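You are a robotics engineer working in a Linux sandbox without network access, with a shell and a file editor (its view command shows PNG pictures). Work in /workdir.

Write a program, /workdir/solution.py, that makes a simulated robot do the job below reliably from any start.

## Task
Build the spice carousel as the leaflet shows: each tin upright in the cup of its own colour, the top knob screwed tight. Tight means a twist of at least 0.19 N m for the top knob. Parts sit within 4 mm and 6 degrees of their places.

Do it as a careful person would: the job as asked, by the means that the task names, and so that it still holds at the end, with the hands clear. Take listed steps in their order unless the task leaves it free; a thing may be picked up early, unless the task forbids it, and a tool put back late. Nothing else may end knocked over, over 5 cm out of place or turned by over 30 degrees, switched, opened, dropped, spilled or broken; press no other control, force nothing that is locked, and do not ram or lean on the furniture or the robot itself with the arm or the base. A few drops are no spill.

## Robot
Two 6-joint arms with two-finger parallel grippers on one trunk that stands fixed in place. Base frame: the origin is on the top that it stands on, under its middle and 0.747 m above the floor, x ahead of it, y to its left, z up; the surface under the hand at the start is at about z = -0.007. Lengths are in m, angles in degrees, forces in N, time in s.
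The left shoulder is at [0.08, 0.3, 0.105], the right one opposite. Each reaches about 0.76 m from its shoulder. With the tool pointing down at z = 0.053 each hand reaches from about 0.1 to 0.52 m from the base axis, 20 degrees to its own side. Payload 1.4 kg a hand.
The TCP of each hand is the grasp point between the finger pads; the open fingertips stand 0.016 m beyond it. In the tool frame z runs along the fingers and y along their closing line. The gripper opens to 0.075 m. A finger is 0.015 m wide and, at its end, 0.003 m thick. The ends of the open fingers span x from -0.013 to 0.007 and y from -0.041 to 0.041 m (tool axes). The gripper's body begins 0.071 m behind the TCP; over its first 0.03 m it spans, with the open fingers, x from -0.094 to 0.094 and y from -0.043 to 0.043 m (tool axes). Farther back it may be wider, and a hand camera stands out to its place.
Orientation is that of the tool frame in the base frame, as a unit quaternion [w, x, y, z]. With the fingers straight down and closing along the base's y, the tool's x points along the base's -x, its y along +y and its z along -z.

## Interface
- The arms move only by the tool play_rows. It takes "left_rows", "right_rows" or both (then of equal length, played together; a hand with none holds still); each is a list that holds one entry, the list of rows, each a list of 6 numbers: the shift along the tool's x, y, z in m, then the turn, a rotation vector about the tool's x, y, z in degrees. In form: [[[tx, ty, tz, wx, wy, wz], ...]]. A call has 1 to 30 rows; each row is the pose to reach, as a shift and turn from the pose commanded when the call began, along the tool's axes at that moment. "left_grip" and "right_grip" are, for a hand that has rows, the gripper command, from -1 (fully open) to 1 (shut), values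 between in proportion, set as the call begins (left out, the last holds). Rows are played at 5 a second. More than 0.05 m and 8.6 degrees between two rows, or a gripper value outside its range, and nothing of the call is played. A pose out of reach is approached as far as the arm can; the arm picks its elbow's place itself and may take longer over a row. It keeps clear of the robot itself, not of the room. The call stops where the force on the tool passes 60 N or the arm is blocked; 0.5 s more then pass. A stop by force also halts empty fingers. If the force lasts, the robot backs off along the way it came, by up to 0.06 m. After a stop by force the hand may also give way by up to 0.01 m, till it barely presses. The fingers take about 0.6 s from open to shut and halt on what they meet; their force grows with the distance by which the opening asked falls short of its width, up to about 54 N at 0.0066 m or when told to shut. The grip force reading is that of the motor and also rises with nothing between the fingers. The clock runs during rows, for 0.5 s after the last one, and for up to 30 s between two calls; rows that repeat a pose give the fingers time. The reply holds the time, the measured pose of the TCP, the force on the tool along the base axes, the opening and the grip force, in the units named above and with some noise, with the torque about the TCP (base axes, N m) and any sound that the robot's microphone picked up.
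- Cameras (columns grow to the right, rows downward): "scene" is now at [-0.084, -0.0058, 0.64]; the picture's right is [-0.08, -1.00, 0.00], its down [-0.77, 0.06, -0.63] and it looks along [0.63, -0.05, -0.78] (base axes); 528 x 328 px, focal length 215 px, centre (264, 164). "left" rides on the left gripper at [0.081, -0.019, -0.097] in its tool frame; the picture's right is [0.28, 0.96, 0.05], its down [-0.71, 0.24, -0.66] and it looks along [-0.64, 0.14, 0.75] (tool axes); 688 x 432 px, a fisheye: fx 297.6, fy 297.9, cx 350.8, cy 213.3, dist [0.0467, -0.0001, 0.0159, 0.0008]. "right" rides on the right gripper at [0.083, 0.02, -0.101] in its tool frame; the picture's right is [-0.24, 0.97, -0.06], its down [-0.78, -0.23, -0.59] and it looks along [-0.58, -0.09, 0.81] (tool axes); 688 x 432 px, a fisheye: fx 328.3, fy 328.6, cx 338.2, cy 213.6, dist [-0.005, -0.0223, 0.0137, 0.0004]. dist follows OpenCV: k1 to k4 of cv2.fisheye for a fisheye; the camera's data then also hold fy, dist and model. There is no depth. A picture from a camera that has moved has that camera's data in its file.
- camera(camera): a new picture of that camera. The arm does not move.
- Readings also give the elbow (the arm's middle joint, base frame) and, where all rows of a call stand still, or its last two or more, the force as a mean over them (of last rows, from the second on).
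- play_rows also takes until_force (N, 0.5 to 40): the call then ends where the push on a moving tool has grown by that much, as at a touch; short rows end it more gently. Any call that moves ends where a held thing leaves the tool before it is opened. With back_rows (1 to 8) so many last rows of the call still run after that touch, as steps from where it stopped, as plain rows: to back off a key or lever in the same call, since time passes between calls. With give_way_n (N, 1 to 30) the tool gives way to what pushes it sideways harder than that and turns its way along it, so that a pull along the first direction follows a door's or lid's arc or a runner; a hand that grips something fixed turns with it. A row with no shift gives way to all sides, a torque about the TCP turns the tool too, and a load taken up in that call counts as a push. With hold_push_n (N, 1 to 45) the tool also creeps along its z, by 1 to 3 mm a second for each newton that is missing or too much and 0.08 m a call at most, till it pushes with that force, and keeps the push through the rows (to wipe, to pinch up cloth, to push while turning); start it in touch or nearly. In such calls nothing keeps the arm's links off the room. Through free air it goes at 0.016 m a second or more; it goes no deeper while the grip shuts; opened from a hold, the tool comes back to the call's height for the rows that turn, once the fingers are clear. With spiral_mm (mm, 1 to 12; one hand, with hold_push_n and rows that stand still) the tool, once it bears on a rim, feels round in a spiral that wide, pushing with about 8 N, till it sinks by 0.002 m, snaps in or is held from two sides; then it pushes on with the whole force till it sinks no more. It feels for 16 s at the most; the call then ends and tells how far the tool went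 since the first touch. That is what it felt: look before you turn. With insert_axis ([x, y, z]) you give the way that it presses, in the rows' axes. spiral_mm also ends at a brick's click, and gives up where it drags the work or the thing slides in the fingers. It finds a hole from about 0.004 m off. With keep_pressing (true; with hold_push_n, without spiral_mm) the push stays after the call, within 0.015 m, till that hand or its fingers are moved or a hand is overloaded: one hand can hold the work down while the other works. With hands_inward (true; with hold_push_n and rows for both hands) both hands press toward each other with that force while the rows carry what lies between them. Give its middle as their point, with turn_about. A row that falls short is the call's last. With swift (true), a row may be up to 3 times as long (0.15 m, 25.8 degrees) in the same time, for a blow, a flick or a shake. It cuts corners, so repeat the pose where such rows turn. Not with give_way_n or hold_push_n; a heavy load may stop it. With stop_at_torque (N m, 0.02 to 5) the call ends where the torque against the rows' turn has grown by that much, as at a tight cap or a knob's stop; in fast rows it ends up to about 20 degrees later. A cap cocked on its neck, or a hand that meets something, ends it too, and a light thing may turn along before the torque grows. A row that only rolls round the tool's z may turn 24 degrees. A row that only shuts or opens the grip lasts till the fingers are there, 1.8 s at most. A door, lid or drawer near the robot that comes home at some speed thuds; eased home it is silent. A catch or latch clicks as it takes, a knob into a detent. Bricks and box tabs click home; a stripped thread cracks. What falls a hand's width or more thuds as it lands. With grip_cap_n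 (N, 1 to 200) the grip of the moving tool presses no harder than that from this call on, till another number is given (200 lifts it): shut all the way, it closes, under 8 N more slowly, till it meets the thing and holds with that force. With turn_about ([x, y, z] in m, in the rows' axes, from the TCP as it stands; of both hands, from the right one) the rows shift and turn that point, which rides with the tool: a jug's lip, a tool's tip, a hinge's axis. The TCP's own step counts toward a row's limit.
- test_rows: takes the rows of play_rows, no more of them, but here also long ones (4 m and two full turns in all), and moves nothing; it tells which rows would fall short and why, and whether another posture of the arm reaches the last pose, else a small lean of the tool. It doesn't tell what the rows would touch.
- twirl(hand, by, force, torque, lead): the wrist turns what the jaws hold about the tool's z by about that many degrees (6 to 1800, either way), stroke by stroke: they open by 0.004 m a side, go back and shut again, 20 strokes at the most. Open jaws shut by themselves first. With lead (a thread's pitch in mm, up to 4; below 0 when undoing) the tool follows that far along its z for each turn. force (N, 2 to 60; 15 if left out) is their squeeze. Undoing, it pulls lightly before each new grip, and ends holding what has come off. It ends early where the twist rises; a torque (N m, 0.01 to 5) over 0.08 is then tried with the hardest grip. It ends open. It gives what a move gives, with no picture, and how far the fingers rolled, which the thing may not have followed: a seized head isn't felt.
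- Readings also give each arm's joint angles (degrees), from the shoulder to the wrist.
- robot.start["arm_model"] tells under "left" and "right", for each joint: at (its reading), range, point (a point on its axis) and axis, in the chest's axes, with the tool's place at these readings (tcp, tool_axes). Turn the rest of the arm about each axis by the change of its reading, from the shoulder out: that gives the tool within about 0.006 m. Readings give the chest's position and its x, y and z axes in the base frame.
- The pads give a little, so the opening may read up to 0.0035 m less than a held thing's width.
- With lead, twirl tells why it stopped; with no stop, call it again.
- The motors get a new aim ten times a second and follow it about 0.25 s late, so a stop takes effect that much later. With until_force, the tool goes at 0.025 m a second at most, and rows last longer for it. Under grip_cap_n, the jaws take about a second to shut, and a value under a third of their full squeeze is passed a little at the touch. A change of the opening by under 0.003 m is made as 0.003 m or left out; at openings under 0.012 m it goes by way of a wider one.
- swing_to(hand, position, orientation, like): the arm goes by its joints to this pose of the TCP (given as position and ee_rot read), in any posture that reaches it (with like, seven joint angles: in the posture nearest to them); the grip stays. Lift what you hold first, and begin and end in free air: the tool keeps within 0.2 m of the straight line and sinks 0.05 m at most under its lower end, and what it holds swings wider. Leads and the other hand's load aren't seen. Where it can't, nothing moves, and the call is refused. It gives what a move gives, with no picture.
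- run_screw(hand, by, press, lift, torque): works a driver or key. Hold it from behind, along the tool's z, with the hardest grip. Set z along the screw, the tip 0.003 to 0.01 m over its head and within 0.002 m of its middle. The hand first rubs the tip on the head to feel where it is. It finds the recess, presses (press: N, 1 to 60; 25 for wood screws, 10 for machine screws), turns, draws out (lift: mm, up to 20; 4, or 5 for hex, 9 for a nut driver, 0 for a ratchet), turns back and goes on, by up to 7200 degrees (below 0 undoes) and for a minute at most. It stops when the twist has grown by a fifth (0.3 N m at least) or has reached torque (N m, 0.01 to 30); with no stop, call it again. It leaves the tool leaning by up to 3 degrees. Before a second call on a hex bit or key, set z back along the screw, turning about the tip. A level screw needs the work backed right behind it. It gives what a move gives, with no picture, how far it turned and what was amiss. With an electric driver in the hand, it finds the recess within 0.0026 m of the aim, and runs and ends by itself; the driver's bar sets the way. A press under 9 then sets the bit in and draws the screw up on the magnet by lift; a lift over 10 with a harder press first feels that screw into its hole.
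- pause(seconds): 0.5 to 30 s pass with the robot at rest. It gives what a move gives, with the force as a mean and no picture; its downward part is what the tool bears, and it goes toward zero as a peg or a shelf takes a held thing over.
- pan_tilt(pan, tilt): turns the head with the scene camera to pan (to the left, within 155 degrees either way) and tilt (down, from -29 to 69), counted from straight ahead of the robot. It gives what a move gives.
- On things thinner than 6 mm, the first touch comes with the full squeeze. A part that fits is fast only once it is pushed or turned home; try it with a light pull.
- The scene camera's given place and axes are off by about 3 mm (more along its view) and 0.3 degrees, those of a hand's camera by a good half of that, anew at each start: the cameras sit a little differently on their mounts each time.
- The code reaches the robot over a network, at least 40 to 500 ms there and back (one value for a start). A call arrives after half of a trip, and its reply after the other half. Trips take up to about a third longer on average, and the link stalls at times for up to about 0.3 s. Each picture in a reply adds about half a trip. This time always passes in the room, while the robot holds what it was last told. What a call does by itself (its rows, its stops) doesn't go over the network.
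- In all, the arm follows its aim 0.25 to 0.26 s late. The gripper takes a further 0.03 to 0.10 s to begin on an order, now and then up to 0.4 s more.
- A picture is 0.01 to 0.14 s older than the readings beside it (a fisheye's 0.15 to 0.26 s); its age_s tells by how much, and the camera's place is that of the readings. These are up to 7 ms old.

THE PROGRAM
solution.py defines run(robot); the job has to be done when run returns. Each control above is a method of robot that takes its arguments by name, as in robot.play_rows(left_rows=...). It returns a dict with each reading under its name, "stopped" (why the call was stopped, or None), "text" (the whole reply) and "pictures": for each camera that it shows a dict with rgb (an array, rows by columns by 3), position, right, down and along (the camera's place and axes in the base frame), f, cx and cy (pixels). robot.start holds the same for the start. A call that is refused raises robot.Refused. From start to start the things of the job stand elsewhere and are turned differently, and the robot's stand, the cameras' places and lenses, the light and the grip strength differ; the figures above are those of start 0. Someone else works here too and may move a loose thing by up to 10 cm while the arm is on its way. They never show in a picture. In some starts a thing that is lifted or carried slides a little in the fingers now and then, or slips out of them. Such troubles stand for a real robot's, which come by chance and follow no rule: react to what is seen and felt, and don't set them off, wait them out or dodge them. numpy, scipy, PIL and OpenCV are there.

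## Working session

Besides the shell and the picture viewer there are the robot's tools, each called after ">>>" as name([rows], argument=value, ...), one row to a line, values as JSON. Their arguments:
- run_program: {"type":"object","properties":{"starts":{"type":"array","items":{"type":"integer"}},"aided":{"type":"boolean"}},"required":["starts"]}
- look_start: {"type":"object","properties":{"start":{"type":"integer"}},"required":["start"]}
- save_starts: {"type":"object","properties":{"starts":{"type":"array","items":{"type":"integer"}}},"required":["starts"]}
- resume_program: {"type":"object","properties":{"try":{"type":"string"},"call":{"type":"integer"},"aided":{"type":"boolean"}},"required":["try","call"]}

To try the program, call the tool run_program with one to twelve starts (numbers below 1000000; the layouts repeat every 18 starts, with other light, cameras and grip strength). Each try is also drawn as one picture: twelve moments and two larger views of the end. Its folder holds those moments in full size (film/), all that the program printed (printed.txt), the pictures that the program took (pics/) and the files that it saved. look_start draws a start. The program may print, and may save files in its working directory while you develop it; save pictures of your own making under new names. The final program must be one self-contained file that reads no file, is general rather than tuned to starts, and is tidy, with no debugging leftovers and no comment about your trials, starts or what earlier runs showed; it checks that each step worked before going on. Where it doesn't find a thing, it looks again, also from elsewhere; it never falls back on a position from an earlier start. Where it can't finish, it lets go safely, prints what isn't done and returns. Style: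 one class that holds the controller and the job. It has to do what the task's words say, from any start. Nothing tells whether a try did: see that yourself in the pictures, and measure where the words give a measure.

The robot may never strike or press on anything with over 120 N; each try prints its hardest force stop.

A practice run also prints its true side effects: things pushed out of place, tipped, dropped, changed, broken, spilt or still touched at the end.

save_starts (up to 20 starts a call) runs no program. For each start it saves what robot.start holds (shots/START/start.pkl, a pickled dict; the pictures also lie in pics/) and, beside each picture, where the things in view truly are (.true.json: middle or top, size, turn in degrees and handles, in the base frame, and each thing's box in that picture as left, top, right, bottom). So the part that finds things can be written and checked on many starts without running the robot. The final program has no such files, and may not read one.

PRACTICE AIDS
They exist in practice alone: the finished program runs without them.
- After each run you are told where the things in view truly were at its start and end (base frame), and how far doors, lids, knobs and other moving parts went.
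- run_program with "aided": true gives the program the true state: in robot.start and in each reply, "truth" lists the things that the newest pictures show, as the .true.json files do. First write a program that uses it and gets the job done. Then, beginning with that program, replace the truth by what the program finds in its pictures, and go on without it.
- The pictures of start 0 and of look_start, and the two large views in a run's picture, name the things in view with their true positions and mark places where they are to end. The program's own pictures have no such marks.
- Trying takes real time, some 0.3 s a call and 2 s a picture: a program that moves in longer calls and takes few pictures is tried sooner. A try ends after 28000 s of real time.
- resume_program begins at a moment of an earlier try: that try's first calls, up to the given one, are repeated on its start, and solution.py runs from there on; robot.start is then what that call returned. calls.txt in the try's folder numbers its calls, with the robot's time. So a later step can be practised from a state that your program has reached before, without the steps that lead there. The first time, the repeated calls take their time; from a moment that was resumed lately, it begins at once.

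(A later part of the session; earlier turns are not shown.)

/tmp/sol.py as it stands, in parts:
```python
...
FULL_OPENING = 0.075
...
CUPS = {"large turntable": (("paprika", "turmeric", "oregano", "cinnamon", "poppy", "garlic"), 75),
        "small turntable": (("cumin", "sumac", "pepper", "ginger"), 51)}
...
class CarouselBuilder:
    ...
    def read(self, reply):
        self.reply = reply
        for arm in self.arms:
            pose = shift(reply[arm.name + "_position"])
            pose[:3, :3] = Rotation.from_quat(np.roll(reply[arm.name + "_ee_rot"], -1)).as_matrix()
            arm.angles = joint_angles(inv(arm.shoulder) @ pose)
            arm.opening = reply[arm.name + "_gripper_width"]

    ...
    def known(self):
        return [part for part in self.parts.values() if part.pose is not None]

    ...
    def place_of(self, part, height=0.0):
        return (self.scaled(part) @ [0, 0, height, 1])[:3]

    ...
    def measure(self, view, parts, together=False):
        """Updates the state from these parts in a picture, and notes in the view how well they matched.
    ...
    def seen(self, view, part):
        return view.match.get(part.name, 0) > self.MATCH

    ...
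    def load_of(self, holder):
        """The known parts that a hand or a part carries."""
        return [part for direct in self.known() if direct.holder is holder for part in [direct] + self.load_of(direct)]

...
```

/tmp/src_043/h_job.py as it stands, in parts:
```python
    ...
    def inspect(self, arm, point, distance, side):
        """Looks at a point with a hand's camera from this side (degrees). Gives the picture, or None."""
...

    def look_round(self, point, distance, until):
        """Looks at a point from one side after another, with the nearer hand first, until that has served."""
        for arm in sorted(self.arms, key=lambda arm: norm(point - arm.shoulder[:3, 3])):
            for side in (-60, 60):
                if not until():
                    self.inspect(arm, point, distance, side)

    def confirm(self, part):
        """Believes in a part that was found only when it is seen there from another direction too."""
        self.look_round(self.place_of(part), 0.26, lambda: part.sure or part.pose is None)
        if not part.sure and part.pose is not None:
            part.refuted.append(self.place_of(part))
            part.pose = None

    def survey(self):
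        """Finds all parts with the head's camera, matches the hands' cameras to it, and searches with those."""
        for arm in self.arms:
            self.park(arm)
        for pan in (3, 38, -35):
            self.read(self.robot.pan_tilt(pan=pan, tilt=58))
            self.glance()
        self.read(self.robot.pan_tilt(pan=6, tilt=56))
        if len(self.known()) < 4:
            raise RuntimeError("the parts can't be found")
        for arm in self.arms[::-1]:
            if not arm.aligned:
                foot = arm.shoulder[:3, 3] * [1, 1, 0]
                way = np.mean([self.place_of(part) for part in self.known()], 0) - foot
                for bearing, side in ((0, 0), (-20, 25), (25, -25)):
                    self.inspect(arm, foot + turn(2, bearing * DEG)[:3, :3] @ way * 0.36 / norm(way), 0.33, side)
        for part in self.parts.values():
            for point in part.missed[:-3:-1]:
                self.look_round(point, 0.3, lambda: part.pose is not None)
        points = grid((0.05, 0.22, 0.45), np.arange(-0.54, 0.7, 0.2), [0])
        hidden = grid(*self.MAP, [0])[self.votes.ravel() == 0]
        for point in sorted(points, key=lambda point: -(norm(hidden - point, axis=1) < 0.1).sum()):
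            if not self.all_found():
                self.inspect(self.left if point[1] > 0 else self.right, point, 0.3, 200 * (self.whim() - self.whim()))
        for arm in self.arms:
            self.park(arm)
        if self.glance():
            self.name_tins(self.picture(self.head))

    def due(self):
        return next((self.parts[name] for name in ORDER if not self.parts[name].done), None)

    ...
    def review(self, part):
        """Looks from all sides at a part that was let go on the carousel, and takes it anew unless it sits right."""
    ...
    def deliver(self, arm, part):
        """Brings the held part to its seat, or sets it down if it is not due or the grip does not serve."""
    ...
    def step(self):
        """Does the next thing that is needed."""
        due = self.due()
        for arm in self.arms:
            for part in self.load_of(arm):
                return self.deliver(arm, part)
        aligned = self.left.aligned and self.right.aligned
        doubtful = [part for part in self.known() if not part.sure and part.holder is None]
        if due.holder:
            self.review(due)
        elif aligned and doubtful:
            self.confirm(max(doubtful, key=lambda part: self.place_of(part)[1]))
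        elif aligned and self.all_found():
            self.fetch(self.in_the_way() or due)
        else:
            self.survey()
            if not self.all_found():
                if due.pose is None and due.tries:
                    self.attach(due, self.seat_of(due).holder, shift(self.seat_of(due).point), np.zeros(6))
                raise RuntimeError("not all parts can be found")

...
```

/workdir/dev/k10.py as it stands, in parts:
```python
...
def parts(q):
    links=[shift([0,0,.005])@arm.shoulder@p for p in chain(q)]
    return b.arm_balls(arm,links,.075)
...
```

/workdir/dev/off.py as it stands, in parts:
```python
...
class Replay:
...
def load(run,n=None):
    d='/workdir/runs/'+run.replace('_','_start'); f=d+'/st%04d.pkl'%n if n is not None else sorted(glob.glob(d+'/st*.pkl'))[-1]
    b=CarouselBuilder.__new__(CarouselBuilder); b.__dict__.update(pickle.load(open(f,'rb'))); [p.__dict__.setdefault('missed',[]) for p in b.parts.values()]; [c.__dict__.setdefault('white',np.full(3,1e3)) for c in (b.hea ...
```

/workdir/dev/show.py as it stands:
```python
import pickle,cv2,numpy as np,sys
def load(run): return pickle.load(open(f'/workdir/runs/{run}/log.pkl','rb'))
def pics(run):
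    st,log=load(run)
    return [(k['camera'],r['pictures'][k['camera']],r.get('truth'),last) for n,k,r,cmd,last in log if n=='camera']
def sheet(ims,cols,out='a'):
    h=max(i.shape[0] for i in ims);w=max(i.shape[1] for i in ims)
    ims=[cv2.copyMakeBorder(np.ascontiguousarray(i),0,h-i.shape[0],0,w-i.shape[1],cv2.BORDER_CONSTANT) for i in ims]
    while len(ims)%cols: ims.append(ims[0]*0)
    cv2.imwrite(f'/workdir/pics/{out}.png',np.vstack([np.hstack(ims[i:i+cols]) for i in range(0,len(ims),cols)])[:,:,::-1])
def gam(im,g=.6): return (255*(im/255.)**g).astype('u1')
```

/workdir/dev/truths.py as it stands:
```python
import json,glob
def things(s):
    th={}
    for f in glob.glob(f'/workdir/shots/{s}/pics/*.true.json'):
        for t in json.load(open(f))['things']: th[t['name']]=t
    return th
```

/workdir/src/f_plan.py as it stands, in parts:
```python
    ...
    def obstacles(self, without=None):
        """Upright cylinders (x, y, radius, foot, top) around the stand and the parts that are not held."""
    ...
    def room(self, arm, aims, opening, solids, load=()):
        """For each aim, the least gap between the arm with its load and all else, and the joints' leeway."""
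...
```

```bash
cd /workdir && cat src/f_plan.py src/a_shapes.py
```

```text
    # ------------------------------------------------------------ planning

    def obstacles(self, without=None):
        """Upright cylinders (x, y, radius, foot, top) around the stand and the parts that are not held."""
        solids = [(x, y, radius, 0, top) for x, y, radius, top in STAND]
        for part in self.load_of(None):
            pose = self.scaled(part)
            for x, y, radius, foot, top in SHAPES[part.kind].hull if part is not without else ():
                ends = moved(pose, np.array([(x, y, foot), (x, y, top)]))
                lean = radius * norm(pose[:2, 2])
                solids.append((*ends.mean(0)[:2], np.hypot(radius * self.size, norm(ends[0, :2] - ends[1, :2]) / 2),
                               ends[:, 2].min() - lean, ends[:, 2].max() + lean))
        return np.array(solids)

    def gap_to_leaflet(self, balls):
        """How far these balls are from the leaflet, which leans back, or from the table's far edge."""
        front = np.interp(balls[..., 1], self.MAP[1], ndimage.minimum_filter1d(self.front, 9))
        return (front + 0.45 * balls[..., 2] - balls[..., 0]) * 0.9 - balls[..., 3]

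    def own_room(self, arm, commands, opening, load=()):
        """For each command, the gap between the arm and the robot itself, or to what the robot has refused."""
        upper, fore, wrist, hand = self.arm_balls(arm, [arm.shoulder @ pose for pose in chain(commands)], opening, load)
        gaps = [0.1 * norm((commands - barred)[:, 1:], axis=1) - 0.006 for barred in arm.barred]
        for balls, others in ((hand, upper), (hand, BODY[None]), (np.hstack([fore, wrist]), MAST[None])):
            apart = norm(balls[:, :, None, :3] - others[:, None, :, :3], axis=-1)
            gaps.append((apart - balls[..., 3:] - others[:, None, :, 3]).min((1, 2)) + 0.002)
        return np.nan_to_num(np.min(gaps, 0), nan=-1)

    def room(self, arm, aims, opening, solids, load=()):
        """For each aim, the least gap between the arm with its load and all else, and the joints' leeway."""
        angles = self.readings_for(arm, aims)
        leeway, gaps = self.leeway(arm, angles), np.full(len(aims), -1.0)
        reached = leeway > -3 * DEG
        if not reached.any():
            return gaps, leeway
        upper, fore, wrist, hand = self.arm_balls(arm, self.links(arm, angles[reached]), opening, load)
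        balls = np.concatenate([hand, wrist, fore, upper[:, 3:]], 1)
        out = np.hypot(balls[..., :1] - solids[:, 0], balls[..., 1:2] - solids[:, 1]) - solids[:, 2]
        up = np.maximum(balls[..., 2:3] - solids[:, 4], solids[:, 3] - balls[..., 2:3])
        gap = np.where((out > 0) & (up > 0), np.hypot(out, up), np.maximum(out, up)) - balls[..., 3:]
        straddled = norm(aims[reached, None, :2] - solids[:, :2], axis=-1) < 0.01
        gap[:, FINGER_BALLS] += straddled[:, None]
        floor = balls[..., 2] - balls[..., 3]
        floor[:, FINGER_BALLS] += 0.015
        gap = np.min([gap.min(2), floor + 0.003, self.gap_to_leaflet(balls)], 0).min(1)
        gaps[reached] = np.minimum(gap, self.own_room(arm, angles[reached], opening, load))
        return gaps, leeway

    def ease(self, arm, aims, heights, opening, solids):
        """How well a hand can go up and down over each aim: 1 is with ease, 0 not at all."""
        gaps, leeway = self.room(arm, raised(aims, np.array(heights)[:, None]).reshape(-1, 6), opening, solids)
        ease = np.minimum(np.minimum(gaps / 0.016, leeway / (12 * DEG)), 1).reshape(len(heights), -1).min(0)
        _, reach, _, yaw, pitch, _ = self.to_polar(arm, aims).T
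        aside = (reach < 0.25) & (pitch > 25 * DEG)  # there the camera has more room beside the shoulder
        strain = np.interp(reach, (0.18, 0.26, 0.4, 0.8), (0.12, 0, 0, 0.32))
        return ease * (1 - 0.05 * (abs(yaw) - aside) ** 2 - strain)

    def heading(self, part):
        """Where the top of a lying part points."""
        return np.arctan2(*self.frame_of(part)[1::-1, 2])

    def best_aim(self, arm, part, grips, point, heights, solids=None):
        """The aim with which a hand best holds a part on a point, and its ease. All grips must suit its yaw.

        A lying part is taken by its ends or its flanks, and best so that the same grip can stand it up.
        """
        yaws, favour = self.YAWS + self.whim(), self.whim(len(self.YAWS))
        if self.lying(part):
            yaws = self.heading(part) + np.array([0, np.pi]) + part.by_ends * np.pi / 2
            favour = abs(grips[0][4] + np.array([90, -90]) * DEG) < 56 * DEG
        aims = [holding(grip, point, yaws) for grip in grips]
        solids = self.obstacles(part) if solids is None else solids
        ease = np.min([self.ease(arm, each, heights, self.width_of(part) + self.SLACK, solids) for each in aims], 0)
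        ease += favour * (ease > self.enough)
        return aims[0][ease.argmax()], ease.max()

    @property
    def enough(self):
        """The ease from which an aim is used. After setbacks, narrower places are tried."""
        return 0.3 / (1 + 0.5 * self.setbacks)

    def whim(self, count=None):
        """Chance that enters a choice after setbacks, so that what has failed is not just repeated."""
        return self.random.uniform(0, 0.15 * np.clip(self.setbacks - 1, 0, 4), count)

    def route(self, arm, aim):
        """Closely spaced aims that lead a hand to this one, clear of everything. A load is carried low."""
        solids, load = self.obstacles(), self.load_of(arm)
        ends = np.array([arm.aim, aim])
        end_gaps, end_leeway = self.room(arm, ends, arm.opening, solids, load)
        least = min(3 * DEG, end_leeway.min() - 0.3 * DEG)

        def free(path, margin):
            away = norm(path[:, None, :3] - ends[:, :3], axis=-1)
            wanted = np.minimum((np.maximum(end_gaps, -0.03) + 0.2 * away - 0.002).min(1), margin)
            gaps, leeway = self.room(arm, path, arm.opening, solids, load)
            plain = (path[:, 2] < 0.42) & (path[:, 4] < 70 * DEG) & (abs(path[:, 5]) < 30 * DEG)
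            return (gaps > wanted) & (leeway > least) & (plain | (away.min(1) < 0.05))

        heights = (0.08, 0.13, 0.16, 0.2, 0.24, 0.28) if load else (0.28, 0.25, 0.22, 0.18, 0.14)
        for attempt in range(200):
            corners = np.linspace(*self.to_polar(arm, ends), 3)[[0, 0, 1, 2, 2]]
            vias = corners[1:4]
            vias[:, 2] = max(*vias[:, 2], heights[attempt % len(heights)])
            scatter = min(attempt // len(heights) / 25, 1) * np.array([0.2, 0.06, 0.02, 0.5, 0.25, 0])
            vias += self.random.normal(size=(3, 6)) * scatter
            yaw = np.interp(vias[:, 2], (0.14, 0.21, 0.3), (110, 55, 35)) * DEG
            vias[:, 3] = np.clip(vias[:, 3], -yaw, yaw)
            vias[:, 1] = np.clip(vias[:, 1], 0.15, max(0.52, *corners[::4, 1]))
            pitch = np.interp(vias[:, 2], (0.1, 0.14, 0.21, 0.33), (-50, 0, 22, 50)) * DEG
            vias[:, 4] = np.maximum(vias[:, 4], pitch + 2.5 * np.clip(vias[:, 1] - 0.4, 0, 0.12))
            path = self.from_polar(arm, rounded(corners))
            if self.leeway(arm, self.readings_for(arm, path)).min() > least and free(path, 0.021).all():
                return path[1:]
        return self.detour(arm, self.readings_for(arm, ends), free)

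    def detour(self, arm, ends, free):
        """Joins two postures of an arm: grows a tree of free ways from each toward the other, then cuts corners."""
        def aims_at(angles):
            return np.array([aim_of(tool) for tool in self.links(arm, angles)[6]])

        def advance(start, target):
            leg = np.linspace(start, target, int(norm(target - start) / (2 * DEG)) + 2)[1:]
            reached = np.logical_and.accumulate(free(aims_at(leg), margin))
            return leg[reached], reached[-1]

        trees = [[end[None]] for end in ends]
        easy = self.readings_for(arm, self.polar_aim(arm, 0, 0.36, 0.3, 0, 48))
        for attempt, margin in enumerate(np.linspace(0.02, 0.011, 900)):
            first, second = trees[attempt % 2], trees[1 - attempt % 2]
            target = first[self.random.integers(len(first))][-1] + self.random.normal(size=6) * 14 * DEG
            target[1:] += self.random.uniform() ** 2 * (easy - target)[1:]
            for tree in (first, second):
                way = tree[norm(np.array([way[-1] for way in tree]) - target, axis=1).argmin()]
                leg, joined = advance(way[-1], target)
                if not len(leg):
                    break
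                tree.append(np.vstack([way, leg]))
                target = leg[-1]
            if joined:
                break
        else:
            raise RuntimeError("there is no free way for the %s hand" % arm.name)
        way = np.vstack([trees[0][-1], trees[1][-1][::-1]])
        for _ in range(40):
            start, end = np.sort(self.random.integers(len(way), size=2))
            leg, joined = advance(way[start], way[end])
            if joined:
                way = np.vstack([way[:start + 1], leg, way[end + 1:]])
        return aims_at(way[1:])

    def travel(self, arm, aim):
        """Brings a hand to an aim with the other one parked, and looks round before it comes down."""
        self.park(self.right if arm is self.left else self.left)
        path = self.route(arm, aim)
        arm.parked, arm.trim = False, np.zeros(6)
        most = 3 * len(path) // 4
        self.follow(arm, path[:most], 0.8 if self.load_of(arm) else 1)
        self.check_hold(arm)
        if not self.glance():
            raise RuntimeError("something has been moved")
        self.follow(arm, path[most:], 0.8)

    def park(self, arm):
        if not arm.parked:
            arm.trim = np.zeros(6)
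            self.follow(arm, self.route(arm, self.polar_aim(arm, 128, 0.47, 0.24, 0, 45)))
            arm.parked = True

    def viewpoint(self, arm, point, distance, side):
        """An aim from which a hand's camera sees a point over the fingers, as near this side as can be, or None."""
        bearing = np.arctan2(*(point - arm.shoulder[:3, 3])[1::-1])
        yaw, pitch, share = grid(np.arange(-90, 91, 15), np.arange(-20, 61, 10), (1, 0.85, 0.7, 0.55)).T
        aims = np.c_[np.zeros((len(yaw), 3)), bearing + yaw * DEG, pitch * DEG, 0 * yaw]
        sight = np.outer(share * distance, [0, -0.28, 1])
        aims[:, :3] = point - moved(tool_pose(aims) @ arm.mount, sight[:, None])[:, 0]
        gaps, leeway = self.room(arm, aims, FULL_OPENING, self.obstacles())
        free = (gaps > 0.035) & (leeway > 6 * DEG)
        return aims[free][(abs(yaw - side) - 70 * share + 0.1 * abs(pitch - 30))[free].argmin()] if free.any() else None

    def free_spots(self, part):
        """Places on the table where a part can be set down, the best first."""
        spots = grid(*[axis[::2] for axis in self.MAP], [0])
        spots = spots[self.on_table(spots, 7) & (spots[:, 0] > 0.1)]
        radius = SHAPES[part.kind].radius * self.size
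        solids = np.vstack([self.obstacles(part), self.carousel()])
        gap = (norm(spots[:, None, :2] - solids[:, :2], axis=-1) - solids[:, 2]).min(1)
        gap = np.minimum(gap, self.gap_to_leaflet(np.insert(spots, 3, 0, axis=1))) - radius
        worth = np.minimum(gap, 0.06) - 0.03 * norm(spots - self.place_of(part), axis=1)
        return spots[np.argsort(-worth)][gap[np.argsort(-worth)] > 0.018]

    def carousel(self):
        """The cylinder that the large turntable fills with its tins."""
        return np.r_[self.place_of(self.base)[:2], self.size * np.array([SHAPES["large turntable"].radius, 0, 0.093])]


def edge_model(solids):
    """Points on all rims (place, tangent, normals of both faces) and on all flanks of these solids."""
    rims, flanks = [], []
    for axis, profile in solids:
        profile = np.array(profile, float)
        faces = np.diff(np.vstack([(0, profile[0, 1]), profile, (0, profile[-1, 1])]), axis=0)
        normals = faces[:, ::-1] * [1, -1] / norm(faces, axis=1)[:, None]
        for k, (radius, z) in enumerate(profile):
            bend = normals[k] @ normals[k + 1]
            for out in ring(int(np.clip(1.7 * radius, 16, 64))):
                rims.append([*(out * radius + [*axis, z]) * MM, -out[1], out[0], 0, not 0.3 < bend < 0.9999,
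                             *out[:2] * normals[k, 0], normals[k, 1], *out[:2] * normals[k + 1, 0], normals[k + 1, 1]])
            if k and profile[k - 1, 0] == radius:
                heights = np.linspace(profile[k - 1, 1], z, min(int(faces[k, 1] / 3), 30) + 1)[1:-1]
                flanks += [(*axis, height, side * radius) for height in heights for side in (-1, 1)]
    return np.array(rims), np.array(flanks) * MM


def cylinders(solids, inner):
    """The cylinders (x, y, radius, foot, top) inside or around these solids."""
    result = []
    for axis, profile in solids:
        widest = max(radius for radius, _ in profile)
        heights = [z for radius, z in profile if radius == widest or not inner]
        result.append((*axis, widest, min(heights), max(heights)))
    return np.array(result) * MM


def shape_of(solids):
    rims, flanks = edge_model(solids)
    hull = cylinders(solids, False)
    shell = np.vstack([ring(int(r / 0.002) + 3) * r + [x, y, z] for x, y, radius, foot, top in hull
                       for r in np.arange(radius, 0, -0.018) for z in (foot, top)])
    return SimpleNamespace(rims=rims, flanks=flanks, core=cylinders(solids, True), hull=hull, shell=shell,
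                           radius=hull[:, 2].max(), height=hull[:, 4].max())


SHAPES = {kind: shape_of(solids) for kind, solids in SOLIDS.items()}
ROUND_SHAPES = {kind: shape_of(solids[:2]) for kind, solids in SOLIDS.items()}


def stances(shape, size):
    """The poses in which a part can rest on the origin: upright, upside down, or lying any way round."""
    middle = shift([0, 0, -shape.height * size / 2])
    lying = shift([0, 0, shape.radius * size]) @ turn(2, np.arange(0, 360, 12) * DEG) @ turn(1, 90 * DEG) @ middle
    return [np.eye(4), inv(middle) @ turn(1, np.pi) @ middle, *lying]


def colour_patch(shape, eye, upright):
    """Points of a part that show its colour to an eye: on its top, or else high on its flank."""
    top = shape.core[shape.core[:, 2].argmax(), 4]
    if upright:
        return ring(12) * 0.68 * shape.radius + [0, 0, top]
    return moved(turn(2, np.arctan2(eye[1], eye[0])), ring(12)[:, ::-1] * 0.12 * top + [shape.radius, 0, 0.82 * top])


def behind(eye, points, solids, slack):
    """Which points these cylinders, grown by the slack, hide from the eye."""
    ray = (points - eye)[:, None]
    start = eye[:2] - solids[:, :2]
    a, b = (ray[..., :2] ** 2).sum(-1) + 1e-12, (ray[..., :2] * start).sum(-1)
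    half = np.sqrt(np.maximum(b ** 2 - a * ((start ** 2).sum(-1) - (solids[:, 2] + slack) ** 2), 0))
    ends = [(z - eye[2]) / (ray[..., 2] + 1e-12) for z in (solids[:, 3] - slack, solids[:, 4] + slack)]
    enter = np.maximum(np.maximum((-b - half) / a, np.minimum(*ends)), 0)
    leave = np.minimum(np.minimum((-b + half) / a, np.maximum(*ends)), 1)
    return (enter < leave).any(1)


def outline(shape, eye):
    """Points and tangents of the edges that a part shows to an eye, in the part's own frame."""
    rims, flanks = shape.rims, shape.flanks
    sight = eye - rims[:, :3]
    sight /= norm(sight, axis=1)[:, None]
    lower, upper = (sight * rims[:, 7:10]).sum(1), (sight * rims[:, 10:13]).sum(1)
    rims = rims[(lower * upper < 0) | (rims[:, 6] > 0) & (lower > 0.15) & (upper > 0.15)]
    sight = eye[:2] - flanks[:, :2]
    radius = abs(flanks[:, 3])
    angle = (np.arctan2(sight[:, 1], sight[:, 0])
             + np.sign(flanks[:, 3]) * np.arccos(np.minimum(radius / norm(sight, axis=1), 1)))
    sides = flanks[:, :3] + radius[:, None] * np.c_[np.cos(angle), np.sin(angle), 0 * angle]
    sides = sides[norm(sight, axis=1) > radius + 0.15 * abs(eye[2])]
    points = np.vstack([rims[:, :3], sides])
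    tangents = np.vstack([rims[:, 3:6], np.tile([0, 0, 1], (len(sides), 1))])
    seen = ~behind(eye, points, shape.core, -0.5 * MM)
    return points[seen], tangents[seen]


# ---------------------------------------------------------------- pictures


def camera_pose(picture):
    pose = shift(picture["position"])
    pose[:3, :3] = Rotation.from_matrix(np.c_[picture["right"], picture["down"], picture["along"]]).as_matrix()
    return pose


def pixels(view, points):
    picture = view.picture
    local = (points - view.pose[:3, 3]) @ view.pose[:3, :3]
    if "dist" in picture:
        off = np.hypot(local[..., 0], local[..., 1]) + 1e-12
        angle = np.arctan2(off, local[..., 2])
        scale = angle * np.polyval([*picture["dist"][::-1], 1], np.minimum(angle ** 2, 2)) / off
    else:
        scale = 1 / np.maximum(local[..., 2], 1e-3)
    focal = picture["f"], picture.get("fy", picture["f"])
    return local[..., :2] * scale[..., None] * focal + (picture["cx"] - 0.5, picture["cy"] - 0.5)


def pixels_and_normals(view, points, tangents):
    at = pixels(view, points)
    along = pixels(view, points + 0.1 * MM * tangents) - at
    return at, along[..., ::-1] * [1, -1] / (norm(along, axis=-1, keepdims=True) + 1e-12)


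def sample(image, at):
    """Values of an image at these pixels, zero outside."""
    flat = at.reshape(-1, 2).astype(np.float32)
    rows = np.pad(flat, ((0, 512 - len(flat) % 512), (0, 0))).reshape(-1, 512, 2)
    values = cv2.remap(image, rows, None, cv2.INTER_LINEAR)
    return values.reshape((-1,) + image.shape[2:])[:len(flat)].reshape(at.shape[:-1] + image.shape[2:])


def grain_of(rgb):
    """The direction of the edge at each pixel, as a doubled angle, of length 0 (none) to 1 (clear)."""
    image = cv2.GaussianBlur(np.log(rgb + 30), (0, 0), 0.7)
    dx, dy = cv2.Scharr(image, -1, 1, 0) / 32, cv2.Scharr(image, -1, 0, 1) / 32
    strength = (dx ** 2 + dy ** 2).sum(2)
    floor = 5 * np.median(strength) + 0.015 ** 2
    return np.dstack([(dx ** 2 - dy ** 2).sum(2), 2 * (dx * dy).sum(2)]) / (strength + floor)[..., None]


def agreement(grain, at, normals):
    """1 where the picture has an edge with this normal, about 0 in clutter or on plain ground."""
    found = sample(grain, at)
    nx, ny = normals[..., 0], normals[..., 1]
    return found[..., 0] * (nx ** 2 - ny ** 2) + found[..., 1] * 2 * nx * ny


def nearest_edges(view, at, normals, reach):
    """How far along each normal the picture's edge lies, and how much it can be trusted."""
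    offsets = np.arange(-reach - 1.5, reach + 1.6, 0.5)
    line = at[:, None] + offsets[:, None] * normals[:, None]
    aside = normals[:, None, ::-1] * [1, -1]
    values = sum(sample(view.rgb, line + k * aside) for k in (-1, 0, 1)) / 3
    contrast, offsets = norm(values[:, 4:] - values[:, :-4], axis=2), offsets[3:-3]
    before, middle, after = contrast[:, :-2], contrast[:, 1:-1], contrast[:, 2:]
    peaks = middle * (middle >= before) * (middle > after)
    best = np.arange(len(at)), (np.sqrt(peaks) * np.exp(-(offsets / reach) ** 2)).argmax(1)
    bulge = np.maximum(2 * middle[best] - before[best] - after[best], 1e-6)
    offset = offsets[best[1]] + np.clip(0.25 * (after[best] - before[best]) / bulge, -0.25, 0.25)
    trust = np.maximum(agreement(view.grain, at + offset[:, None] * normals, normals), 0) ** 2
    return offset, trust * peaks[best] / (peaks[best] + 15)


def tint(rgb, ground):
    """Two coordinates of hue and saturation, and the brightness against the table's."""
    rgb = np.asarray(rgb) + 6.0
    red, green, blue = np.moveaxis(rgb / rgb.sum(-1, keepdims=True), -1, 0)
    return np.stack([red - green, (red + green - 2 * blue) / 3 ** 0.5, np.log(rgb.mean(-1) / (ground + 6))], -1)


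def greys(colours):
    """The sum of the colours that are nearly grey, which has the cast of light and camera."""
    hues, cast = tint(colours, GROUND)[:, :2], np.zeros(2)
    for _ in range(5):
        weights = np.exp(-(norm(hues - cast, axis=1) / 0.06) ** 2)
        cast = weights @ hues / (weights.sum() + 1)
    return weights @ colours


def colour_misfit(view, rgb, name):
    """How many standard deviations these colours lie from the colour of a part."""
    wanted = tint(COLOURS[name], GROUND)
    error = (tint(rgb, view.ground.mean()) - wanted) @ turn(2, np.arctan2(wanted[1], wanted[0]))[:3, :3]
    scatter = norm(wanted[:2]) * np.array([0.28, 0.06]) + 0.02 + 2 / np.mean(COLOURS[name])
    return norm(error / [*scatter, 0.3], axis=-1)
```

```bash
cd /workdir && ls runs | tr '\n' ' '; echo; for d in runs/*; do if [ -f $d/out.txt ]; then if grep -q "not in the hand" $d/out.txt; then echo "== $d"; grep -B5 "not in the hand" $d/out.txt | cut -c1-150 | head -14; fi; fi; done 2>/dev/null | head -120
```

```text
002_start1 003_start0 005_start19 005_start37 006_start37 007_start20 008_start20 009_start20 010_start20 011_start20 012_start20 013_start20 014_start36 014_start38 014_start39 014_start40 014_start41 014_start42 014_start43 014_start44 014_start45 014_start46 014_start47 014_start48 015_start19 015_start20 016_start19 016_start20 017_start19 017_start20 018_start19 019_start19 020_start19 021_start19 022_start19 023_start19 024_start54 024_start56 024_start57 024_start58 024_start59 024_start61 024_start64 024_start67 025_start58 026_start67 027_start67 028_start67 029_start54 030_start54 031_start67 032_start54 032_start56 032_start57 032_start58 032_start59 032_start61 032_start64 032_start67 033_start0 034_start54 035_start64 036_start55 036_start56 036_start57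 036_start59 036_start61 036_start63 036_start69 036_start71 037_start100 037_start101 037_start102 037_start103 038_start104 038_start105 038_start106 038_start107 038_start108 038_start109 038_start110 038_start111 038_start112 038_start113 039_start108 039_start110 039_start114 039_start115 039_start116 039_start117 039_start118 039_start119 039_start120 039_start121 039_start122 039_start123 042_start105 042_start106 042_start107 042_start108 042_start109 042_start110 042_start111 042_start114 044_start134 045_start135 045_start136 045_start137 045_start138 045_start139 045_start140 045_start141 045_start142 045_start143 046_start136 046_start141 046_start142 047_start136 
== runs/024_start59
!! HEARD thud
!! STOP stopped in row 7 (left hand): the held thing left the tool; the commanded pose is now the measured one
Trying again: stopped in row 7 (left hand): the held thing left the tool; the commanded pose is now the measured one
 536  992 STEP ginger size 0.982 cpu 27
 536  992  insert left ginger (123 97 170)(-30 46 -0)
Trying again: the ginger is not in the hand
== runs/024_start64
  81  192   spot ball r 0.67 #32 E(2.5 7.2 2.3)t0 
!! STOP stopped in row 6 (right hand): the held thing left the tool; the commanded pose is now the measured one
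Trying again: stopped in row 6 (right hand): the held thing left the tool; the commanded pose is now the measured one
  86  202 STEP ball race size 1.016 cpu 15
  86  202  insert right ball race (173 22 29)(70 44 0)
Trying again: the ball race is not in the hand
== runs/032_start64
 274  567  insert right turmeric (226 77 78)(80 12 -0)
!! HEARD thud
!! STOP stopped in row 9 (right hand): the held thing left the tool; the commanded pose is now the measured one
Trying again: stopped in row 9 (right hand): the held thing left the tool; the commanded pose is now the measured one
 276  571 STEP turmeric size 1.016 cpu 18
Trying again: the turmeric is not in the hand
== runs/032_start67
 127  327  pick left large turntable (478 531 25)(30 46 0)
 132  336   spot large  0.78 #33 E(0.2 2.1 0.3)t0 
!! STOP stopped in row 8 (left hand): the held thing left the tool; the commanded pose is now the measured one
Trying again: stopped in row 8 (left hand): the held thing left the tool; the commanded pose is now the measured one
 140  348 STEP large turntable size 0.925 cpu 12
Trying again: the large turntable is not in the hand
== runs/035_start64
   0    0 STEP turmeric size 1.016 cpu 1
   0    0  forget turmeric (377 -395 118)
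Trying again: the turmeric is not in the hand
== runs/036_start55
 229  450   spot turmer 0.80 #51 E(-1.1 1.6 3.3)t0 
!! STOP stopped in row 8 (right hand): the held thing left the tool; the commanded pose is now the measured one
Trying again: stopped in row 8 (right hand): the held thing left the tool; the commanded pose is now the measured one
 236  461 STEP turmeric size 1.039 cpu 17
 236  461  forget turmeric (253 -44 67)
Trying again: the turmeric is not in the hand
== runs/036_start63
 107  244   spot large  0.72 #27 E(5.0 -5.0 -1.0)t0 
!! STOP stopped in row 6 (left hand): the held thing left the tool; the commanded pose is now the measured one
Trying again: stopped in row 6 (left hand): the held thing left the tool; the commanded pose is now the measured one
 114  254 STEP large turntable size 1.042 cpu 11
 114  254  forget large turntable (492 608 54)
Trying again: the large turntable is not in the hand
== runs/036_start69
!! HEARD thud
!! STOP stopped in row 13 (left hand): the held thing left the tool; the commanded pose is now the measured one
Trying again: stopped in row 13 (left hand): the held thing left the tool; the commanded pose is now the measured one
 178  339 STEP paprika size 0.963 cpu 14
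 178  339  forget paprika (226 -57 194)
Trying again: the paprika is not in the hand
== runs/037_start100
 506  863   spot sumac 0.85 #114 E(0.8 5.3 1.5)t0 
!! STOP stopped in row 7 (right hand): the held thing left the tool; the commanded pose is now the measured one
Trying again: stopped in row 7 (right hand): the held thing left the tool; the commanded pose is now the measured one
 513  873 STEP sumac size 1.012 cpu 35
 513  873  forget sumac (200 -390 63)
Trying again: the sumac is not in the hand
== runs/037_start103
 449  849  insert left small turntable (315 113 154)(-40 42 -0)
!! STOP stopped in row 5 (left hand): the held thing left the tool; the commanded pose is now the measured one
Trying again: stopped in row 5 (left hand): the held thing left the tool; the commanded pose is now the measured one
 451  851 STEP small turntable size 0.922 cpu 26
 451  851  forget small turntable (457 317 146)
Trying again: the small turntable is not in the hand
== runs/042_start106
 478  879   spot sumac 0.70 #100 E(-4.2 0.3 2.7)t0 
!! STOP stopped in row 6 (left hand): the held thing left the tool; the commanded pose is now the measured one
Trying again: stopped in row 6 (left hand): the held thing left the tool; the commanded pose is now the measured one
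 485  890 STEP sumac size 0.947 cpu 39
 485  890  forget sumac (320 -18 61)
Trying again: the sumac is not in the hand
== runs/042_start108
 170  374   spot small  0.72 #45 E(-0.3 -1.8 1.4)t0 
!! STOP stopped in row 8 (left hand): the held thing left the tool; the commanded pose is now the measured one
Trying again: stopped in row 8 (left hand): the held thing left the tool; the commanded pose is now the measured one
 178  385 STEP large turntable size 0.985 cpu 20
 178  385  forget small turntable (476 337 65)
Trying again: the small turntable is not in the hand
== runs/042_start109
  73  194   spot ball r 0.82 #27 E(1.2 3.5 1.2)t0 
!! STOP stopped in row 7 (left hand): the held thing left the tool; the commanded pose is now the measured one
Trying again: stopped in row 7 (left hand): the held thing left the tool; the commanded pose is now the measured one
  83  211 STEP ball race size 1.046 cpu 12
  83  211  forget ball race (468 225 63)
Trying again: the ball race is not in the hand
--
 100  249   sure True
 100  249 STEP ball race size 1.046 cpu 14
 100  249  pick left ball race (462 223 13)(-26 44 0)
 105  259   spot ball r 0.85 #37 E(0.8 3.4 1.2)t0 
 110  269  forget ball race (462 223 0)
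Trying again: the ball race is not in the hand
--
== runs/042_start114
 280  614   spot poppy 0.81 #70 E(-0.9 0.3 1.2)t0 
!! STOP stopped in row 7 (left hand): the held thing left the tool; the commanded pose is now the measured one
Trying again: stopped in row 7 (left hand): the held thing left the tool; the commanded pose is now the measured one
 288  627 STEP poppy size 0.980 cpu 28
 288  627  forget poppy (481 68 66)
Trying again: the poppy is not in the hand
== runs/046_start142
 187  464   spot large  0.77 #40 E(-7.8 -9.6 5.1)t0 
!! STOP stopped in row 7 (left hand): the held thing left the tool; the commanded pose is now the measured one
Trying again: stopped in row 7 (left hand): the held thing left the tool; the commanded pose is now the measured one
 194  476 STEP large turntable size 0.941 cpu 17
 194  476  forget large turntable (148 489 65)
Trying again: the large turntable is not in the hand
```

```bash
cd /workdir && cat dev/off.py; cat dev/mock.py | head -150; ls runs/04*136*
```

```text
import sys,pickle,cv2,glob,time,numpy as np
sys.path.insert(0,'/workdir/dev')
from show import sheet,gam
np.set_printoptions(suppress=True,linewidth=200,precision=3)
SRC=''.join(open(f).read() for f in sorted(glob.glob('/workdir/src/[a-w]_*.py')))
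import os;open('/tmp/sol%d'%os.getpid(),'w').write(SRC);os.rename('/tmp/sol%d'%os.getpid(),'/tmp/sol.py');sys.path.insert(0,'/tmp');sys.dont_write_bytecode=True
import sol as S
from sol import *
class Replay:
    Refused=KeyError
    def __init__(s,run):
        s.d='/workdir/runs/'+run; s.log=pickle.load(open(s.d+'/log.pkl','rb')); s.i=0
        s.cams=[i for i,l in enumerate(s.log) if l[0]=='camera']; s.files=sorted(glob.glob(s.d+'/pics/*.png'),key=lambda f:int(f.split('/')[-1].split('_')[0]))[-len(s.cams):]; s.start=s.get(0) if os.path.exists(s.d+'/pics/000_left.png') else None
    def get(s,i):
        r=dict(s.log[i][2]); r['pictures']={k:{**v,'rgb':cv2.imread(s.files[s.cams.index(i)] if i else f'{s.d}/pics/000_{k}.png')[:,:,::-1]} for k,v in r['pictures'].items()}; return r
    def camera(s,camera): return s.get(s.i)
    def view(s,b,i):
        s.i=i; j=i
        while 'left_position' not in s.log[j][2]: j-=1
        b.read(s.log[j][2]); c=s.log[i][1]['camera']
        return b.picture({'scene':b.head,'left':b.left,'right':b.right}[c])
    def truth(s,upto=10**9):
        T={}
        for l in s.log[::-1]+s.log[:upto+1]:
            for t in l[2].get('truth') or []: T[short(t['name'])]=t
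        T.pop('leaflet',0); return T
def short(n): return {'carousel base':'base','spacer column':'spacer','brass collar':'collar','top knob':'knob'}.get(n,n.replace(' tin',''))
def draw(b,v,k=2,balls=False,g=.7):
    im=cv2.resize(gam(v.rgb,g),None,fx=k,fy=k,interpolation=cv2.INTER_CUBIC)
    for p in b.known():
        P=b.edges_of(v,p)[0]; m=v.match.get(p.name)
        for u in pixels(v,P): cv2.circle(im,tuple((((u+.5)*k-.5)*16).astype(int).tolist()),16,(255,255,0) if m is None else (0,255,255) if m>b.MATCH else (255,0,0),-1,cv2.LINE_AA,4)
    if balls:
        for B in v.balls:
            d=norm(B[:3]-v.pose[:3,3])
            if d>B[3]*1.5: cv2.circle(im,tuple((pixels(v,B[:3])*k).clip(-9999,9999).astype(int).tolist()),int(k*B[3]/d*v.picture['f']),(255,0,255))
    return im
def load(run,n=None):
    d='/workdir/runs/'+run.replace('_','_start'); f=d+'/st%04d.pkl'%n if n is not None else sorted(glob.glob(d+'/st*.pkl'))[-1]
    b=CarouselBuilder.__new__(CarouselBuilder); b.__dict__.update(pickle.load(open(f,'rb'))); [p.__dict__.setdefault('missed',[]) for p in b.parts.values()]; [c.__dict__.setdefault('white',np.full(3,1e3)) for c in (b.head,*b.arms)]; return b
from off import *
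from truths import things
import io,contextlib,traceback
class Fake:
    Refused=KeyError
    def __init__(s,n):
        s.start=pickle.load(open(f'/workdir/shots/{n}/start.pkl','rb')); s.r=dict(s.start,stopped=None,text=''); s.t=0; s.n=0; s.turned=0
    def swing_to(s,**k): return s.r
    def pan_tilt(s,**k): return s.r
    def play_rows(s,**k):
        h='left' if 'left_rows' in k else 'right'; rows=np.array(k[h+'_rows'][0]); assert len(rows)<=30,len(rows); rows[:,3:]*=DEG
        P=nudge(np.vstack([np.zeros(6),rows])); d=step_of(inv(P[:-1])@P[1:])
        assert norm(d[:,:3],axis=1).max()<.05 and norm(d[:,3:],axis=1).max()<8.6*DEG,(norm(d[:,:3],axis=1).max(),norm(d[:,3:],axis=1).max()/DEG)
        T=shift(s.r[h+'_position']); T[:3,:3]=Rotation.from_quat(np.roll(s.r[h+'_ee_rot'],-1)).as_matrix(); T=T@P[-1]
        s.r[h+'_position']=T[:3,3]; s.r[h+'_ee_rot']=np.roll(Rotation.from_matrix(T[:3,:3]).as_quat(),1); s.t+=.2*len(rows)+.8; s.n+=1
        if h+'_grip' in k: s.r[h+'_gripper_width']=(1-k[h+'_grip'])*.0375 if k[h+'_grip']<1 else s.w
        s.r['stopped']=None
        if 'stop_at_torque' in k:
            s.turned+=1
            if s.turned>19: s.r['stopped']='torque'
        s.r[h+'_torque']=[0,0,.5 if s.turned>19 and h+'_grip' not in k and s.r[h+'_gripper_width']<=s.w+1e-6 else 0]
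        return s.r
class M(CarouselBuilder):
    def glance(s,*a): return True
    def look(s,a):
        a.aligned=True; p=s.parts['knob']
        if p.holder is s.base: p.pose[2,3]=max(p.pose[2,3]-.0007,.1925*s.size)
        return SimpleNamespace(match=dict.fromkeys(s.parts,1),missing=[])
    def find(s,*a): pass
    def picture(s,*a): pass
    def name_tins(s,*a): pass
    def step(s):
        try: super().step()
        except RuntimeError: print('@',s.due().name,[f.name for f in traceback.extract_tb(sys.exc_info()[2])][2:],[(s.to_polar(a,a.aim)/[DEG,MM,MM,DEG,DEG,DEG]).round().tolist() for a in s.arms if not a.parked],s.goal); raise
    def route(s,a,aim): s.goal=(s.to_polar(a,aim)/[DEG,MM,MM,DEG,DEG,DEG]).round(); return super().route(a,aim)
    def slide(s,a,aim,*x,**k): s.goal=(s.to_polar(a,aim)/[DEG,MM,MM,DEG,DEG,DEG]).round(); return super().slide(a,aim,*x,**k)
    def pick(s,a,p,aim): s.robot.w=s.width_of(p); s.o.append('E'*int(p.by_ends)+'%s%s%.0f'%(p.name[:3],a.name[0].upper(),aim[4]/DEG)); super().pick(a,p,aim)
    def set_down(s,a,p): s.o[-1]+='*'; super().set_down(a,p)
    def lean_back(s,a,p): r=super().lean_back(a,p); s.o[-1]+='>%.0f:%.0f'%(a.aim[4]/DEG,r*1000); return r
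def make(n,seed,move):
    rg=np.random.default_rng(seed*100+n); R=Fake(n); b=M(R); b.o=[]; T={short(k):v for k,v in things(n).items()}
    b.state[0]=T['large turntable']['size'][0]/.208
    xs,ys=b.MAP; c=T['base']['centre']
    f=max(t['centre'][0]+t['size'][0]/2 for k,t in T.items() if -.0<t['centre'][1]<.4 and k!='leaflet')+.025
    b.front=np.where((ys>0)&(ys<.42),max(f,.54),.72); b.table=(xs[:,None]<b.front)&(ys>-.45)&(ys<.8)&(xs[:,None]>-.08); b.votes=b.table*2.-1
    def free(p,at):
        O=b.obstacles(p); return (norm(O[:,:2]-at[:2],axis=1)-O[:,2]).min()>SHAPES[p.kind].radius+(.03 if p.name=='knob' else .01) and b.on_table(at[None],int(SHAPES[p.kind].radius*100)+2)[0]
    for k,p in b.parts.items():
        if k in T: p.pose=shift([*T[k]['centre'][:2],0])@turn(2,rg.uniform(0,7))
    for p in b.parts.values(): p.sure=True
    p=[p for p in b.parts.values() if p.pose is None][0]
    while p.pose is None:
        at=np.array([rg.uniform(.0,.56),rg.uniform(-.35,.3),0])
        if free(p,at): p.pose=shift(at)
    for i in range(50*move):
        at=b.place_of(b.base)+ring(36)[rg.integers(36)]*rg.uniform(.04,.1)
        if free(b.base,at): b.base.pose=shift(at); break
    return b
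if __name__=='__main__':
  seed,move=int(sys.argv[1]),int(sys.argv[2])
  for n in map(int,sys.argv[3:]) if sys.argv[3:] else range(18):
    b=make(n,seed,move); t=time.time(); f=io.StringIO()
    with contextlib.redirect_stdout(f):
        try: b.build()
        except Exception: print(traceback.format_exc()[-120:])
    o=[x for x in b.o if len(sys.argv)>3 or '*' in x or ':' in x and not x.endswith(':0') or x[3]=='R' and x[:3] in 'bal lar spa sma col kno']
    print(n,(b.place_of(b.base)[:2]*100).round(),'%.0fs'%(time.time()-t),'sim %.0f'%b.robot.t,b.robot.n,*o,list(dict.fromkeys(f.getvalue().replace('Trying again: ','').replace('The carousel is built.','').strip().split('\n'))),flush=True)
runs/045_start136:
calls.txt
film
film.png
pics
printed.txt
solution.py

runs/046_start136:
calls.txt
film
film.png
log.pkl
out.txt
pics
printed.txt
solution.py
st0004.pkl
st0047.pkl
st0055.pkl
st0060.pkl
st0068.pkl
st0171.pkl
st0180.pkl
st0190.pkl
st0202.pkl
st0211.pkl
st0221.pkl
st0229.pkl
st0278.pkl
st0309.pkl

runs/047_start136:
calls.txt
film
film.png
pics
printed.txt
solution.py
```

```bash
cd /workdir && cat runs/047_start136/solution.py; head -c 2500 runs/047_start136/printed.txt; echo; tail -8 runs/047_start136/calls.txt | cut -c1-150; ls runs/047_start136/pics | tail; wc -l runs/045_start136/calls.txt; cat runs/045_start136/printed.txt
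```

```text
def run(robot):
    s=robot.start
    print({k:s[k] for k in s if k.startswith('right_') and 'joint' not in k and 'elbow' not in k})
    r=robot.camera(camera='right')
    for t in r['truth']:
        if any(w in t['name'] for w in ('ginger','collar','small','cumin')): print(t['name'],t['centre'],t['tilt'],t.get('yaw'))
{'right_position': [0.1744, 0.0142, 0.1911], 'right_ee_rot': [-0.195, 0.786, -0.535, -0.24], 'right_ft_force': [0.5, -2.8, 15.1], 'right_torque': [0.05, 0.28, -0.05], 'right_gripper_width': 0.0234, 'right_gripper_force': 33.2}
cumin tin [0.219, 0.001, 0.151] 0 -109.0
ginger tin [0.155, -0.04, 0.153] 68 -104.0
small turntable [0.17, 0.018, 0.145] 0 -64.0
brass collar [0.17, 0.019, 0.18] 0 -60.0

670 1362.0 s play_rows
671 1367.8 s play_rows
672 1373.7 s play_rows
673 1379.5 s play_rows
674 1385.4 s play_rows
675 1391.2 s play_rows
676 1397.1 s play_rows
677 1397.2 s camera
736_right.json
736_right.png
846 runs/045_start136/calls.txt
Trying again: there is no free way for the left hand
Trying again: there is no free way for the left hand
Trying again: there is no free way for the left hand
Trying again: there is no free way for the left hand
Trying again: there is no free way for the left hand
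Trying again: there is no free way for the left hand
Trying again: there is no free way for the left hand
Trying again: the garlic catches on its way down
The carousel is built. The knob was tightened with 0.43 N m.
```

```bash
cd /workdir && grep -c " low " runs/04[26]*/out.txt; grep " low \|STEP" runs/042_start106/out.txt | tail -60 | cut -c1-170
```

```text
runs/042_start105/out.txt:0
runs/042_start106/out.txt:0
runs/042_start107/out.txt:0
runs/042_start108/out.txt:0
runs/042_start109/out.txt:0
runs/042_start110/out.txt:0
runs/042_start111/out.txt:0
runs/042_start114/out.txt:0
runs/046_start136/out.txt:0
runs/046_start141/out.txt:0
runs/046_start142/out.txt:0
   4    7 STEP ball race size 1.000 cpu 1
  47  110 STEP ball race size 0.941 cpu 9
  51  117 STEP ball race size 0.941 cpu 9
  59  132 STEP ball race size 0.941 cpu 11
  71  150 STEP ball race size 0.942 cpu 11
 116  298 STEP large turntable size 0.942 cpu 15
 127  318 STEP large turntable size 0.942 cpu 15
 168  386 STEP paprika size 0.942 cpu 18
 179  402 STEP paprika size 0.942 cpu 19
 191  422 STEP cinnamon size 0.942 cpu 21
 202  440 STEP cinnamon size 0.943 cpu 22
 215  456 STEP turmeric size 0.944 cpu 23
 226  475 STEP turmeric size 0.944 cpu 24
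 242  495 STEP poppy size 0.944 cpu 25
 254  514 STEP poppy size 0.945 cpu 26
 270  537 STEP oregano size 0.945 cpu 26
 281  553 STEP oregano size 0.946 cpu 27
 294  571 STEP garlic size 0.946 cpu 28
 306  590 STEP garlic size 0.947 cpu 29
 318  609 STEP spacer size 0.947 cpu 30
 329  626 STEP spacer size 0.947 cpu 31
 375  700 STEP small turntable size 0.947 cpu 34
 386  717 STEP small turntable size 0.947 cpu 34
 406  744 STEP cumin size 0.947 cpu 35
 420  776 STEP cumin size 0.947 cpu 36
 443  811 STEP pepper size 0.947 cpu 37
 458  850 STEP pepper size 0.947 cpu 37
 473  872 STEP sumac size 0.947 cpu 39
 485  890 STEP sumac size 0.947 cpu 39
 486  892 STEP sumac size 0.947 cpu 39
 498  916 STEP sumac size 0.947 cpu 42
 503  931 STEP sumac size 0.947 cpu 43
 517  970 STEP sumac size 0.947 cpu 44
 532  990 STEP ginger size 0.947 cpu 45
 546 1012 STEP ginger size 0.946 cpu 46
 559 1031 STEP collar size 0.946 cpu 47
 570 1048 STEP collar size 0.946 cpu 47
 591 1109 STEP knob size 0.946 cpu 49
 602 1126 STEP knob size 0.946 cpu 49
0.0 -0.03 0.04 0.0 0.03 0.0 0.04 0.0 0.11 0.07 0.14 0.12 0.15 0.15 0.13 0.11 0.13 0.13 0.15 0.16 0.1 0.15 0.19 0.39 0.35 0.37 0.44  769 1500 STEP knob size 0.946 cpu 55
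```

```bash
cd /workdir && python - <<'EOF'
import re
def sub(f,a,b):
    s=open(f).read(); assert s.count(a)==1,(f,a,s.count(a)); open(f,'w').write(s.replace(a,b))
h='src/h_job.py'
sub(h,'''        """Looks at a point from one side after another, with the nearer hand first, until that has served."""
        for arm in sorted(self.arms, key=lambda arm: norm(point - arm.shoulder[:3, 3])):
            for side in (-60, 60):
                if not until():
                    self.inspect(arm, point, distance, side)

    def confirm(self, part):
        """Believes in a part that was found only when it is seen there from another direction too."""
        self.look_round(self.place_of(part), 0.26, lambda: part.sure or part.pose is None)
        if not part.sure and part.pose is not None:
            part.refuted.append(self.place_of(part))
            part.pose = None
''','''        """Gives pictures of a point from one side after another, with the nearer hand first."""
        for arm in sorted(self.arms, key=lambda arm: norm(point - arm.shoulder[:3, 3])):
            for side in (-60, 60):
                view = self.inspect(arm, point, distance, side)
                if view:
                    yield view

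    def confirm(self, part):
        """Looks from other directions at a part that was found, and drops it if they don't show it there."""
        views = []
        for view in self.look_round(self.place_of(part), 0.26):
            views.append(view)
            if part.sure or part.pose is None:
                return
        part.sure = all(self.seen(view, part) for view in views if part.name in view.match)
        if not part.sure:
            part.refuted.append(self.place_of(part))
            part.pose = None
''')
sub(h,"def look_round(self, point, distance, until):","def look_round(self, point, distance):")
sub(h,'''                self.look_round(point, 0.3, lambda: part.pose is not None)
''','''                views = self.look_round(point, 0.3)
                while part.pose is None and next(views, None):
                    pass
''')
sub(h,'''        due = self.due()
        for arm in self.arms:
            for part in self.load_of(arm):
                return self.deliver(arm, part)
        aligned = self.left.aligned and self.right.aligned
        doubtful = [part for part in self.known() if not part.sure and part.holder is None]
        if due.holder:
            self.review(due)
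        elif aligned and doubtful:
''','''        due = self.due()
        held = [(arm, part) for arm in self.arms for part in self.load_of(arm)]
        seats_known = all(self.parts[name].pose is not None for name in ("base", *CUPS))
        aligned = self.left.aligned and self.right.aligned
        doubtful = [part for part in self.known() if not part.sure and part.holder is None]
        if held and seats_known:
            self.deliver(*held[0])
        elif due.holder and not held:
            self.review(due)
        elif aligned and doubtful:
''')
sub('src/f_plan.py',"gaps, leeway = self.room(arm, aims, FULL_OPENING, self.obstacles())","gaps, leeway = self.room(arm, aims, FULL_OPENING, self.obstacles(), self.load_of(arm))")
EOF
cat > dev/au.py <<'EOF'
from off import *
for run in sys.argv[1:]:
    R=Replay(run.replace('_','_start')); d=R.d
    sts=sorted(int(f[-8:-4]) for f in glob.glob(d+'/st*.pkl'))
    for n,nx in zip(sts,sts[1:]):
        b=load(run,nx); b.robot=R
        if not b.parts['paprika'].done: continue
        cs=[i for i in R.cams if n<i<=nx and R.log[i][1]['camera']=='scene']
        if not cs: continue
        b0=load(run,n); b0.robot=R
        v=R.view(b0,cs[0]); b0.measure(v,b0.known())
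        print(run,n,b0.due().name[:6],' '.join('%s%s'%(p.name[:3],('%.2f'%v.match[p.name])[1:]+'!'*(p in v.missing)) for p in b0.known() if p.done and p.kind=='tin' and p.name in v.match and v.match[p.name]<.5))
EOF
cd dev; (OMP_NUM_THREADS=1 python au.py 042_106 042_107 042_105 > /tmp/a1.txt 2>&1 & OMP_NUM_THREADS=1 python au.py 042_108 042_109 042_111 > /tmp/a2.txt 2>&1; wait); cat /tmp/a1.txt /tmp/a2.txt | awk 'NF>3' | cut -c1-120 | head -70; cat /tmp/a?.txt | wc -l
```

```text
042_106 270 oregan pop.50
042_106 281 oregan pop.47
042_106 294 garlic pop.49
042_106 329 spacer pop.47
042_106 406 cumin pap.43
042_106 420 cumin pap.49
042_106 443 pepper pap.48
042_106 458 pepper pap.46
042_106 473 sumac pap.39!
042_106 498 sumac pap.43 tur.50
042_106 503 sumac pap.45
042_106 517 sumac pap.45
042_106 546 ginger pap.40 sum.43
042_106 559 collar pap.39!
042_106 570 collar pap.45
042_106 591 knob pap.44 ore.49
042_106 602 knob pap.49
042_107 540 pepper pop.46
042_107 551 pepper pop.50
042_107 668 knob pop.00! gar.00!
042_105 246 turmer cin.31!
042_105 287 turmer cin.45
042_105 311 poppy cin.46
042_105 329 oregan cin.34!
042_105 341 oregan cin.35!
042_105 353 garlic cin.37!
042_105 365 garlic cin.34!
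042_105 383 spacer cin.42!
042_105 394 spacer cin.36!
042_105 427 small  cin.40!
042_105 438 small  cin.40!
042_105 470 cumin cin.24!
042_105 498 pepper cin.22!
042_105 523 sumac cin.23!
042_105 549 ginger cin.20!
042_105 562 collar cin.19!
042_105 573 collar cin.19! sum.49
042_105 587 knob cin.20!
042_105 598 knob cin.18! sum.45
042_108 403 garlic pop.48
042_108 487 small  gar.44
042_108 525 cumin ore.00 cin.00!
042_108 573 sumac cum.49
042_108 584 sumac cin.49
042_108 598 ginger tur.50 cin.49 sum.48
042_108 609 ginger tur.50
042_108 634 collar sum.44
042_108 651 knob tur.46 sum.45
042_108 666 knob tur.48 sum.44
042_108 691 knob tur.50 sum.44
042_109 444 oregan cin.46
042_109 457 oregan cin.49
042_109 565 small  pop.43
042_111 264 turmer cin.25!
042_111 297 poppy pap.50 cin.32!
042_111 313 poppy pap.47 cin.40!
042_111 332 oregan cin.32!
042_111 357 garlic pap.50 cin.37!
042_111 391 spacer ore.49 cin.36!
042_111 402 spacer cin.33!
042_111 434 small  cin.34!
042_111 469 cumin pap.33! ore.41
042_111 483 cumin pap.33! ore.40
042_111 501 pepper pap.44 ore.40
042_111 517 pepper pap.34! ore.39
042_111 530 sumac pap.35
042_111 541 sumac pap.36! ore.39
042_111 554 ginger pap.35! tur.47 ore.37
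042_111 568 ginger pap.36! ore.45
042_111 586 collar pap.34! ore.39
181
```

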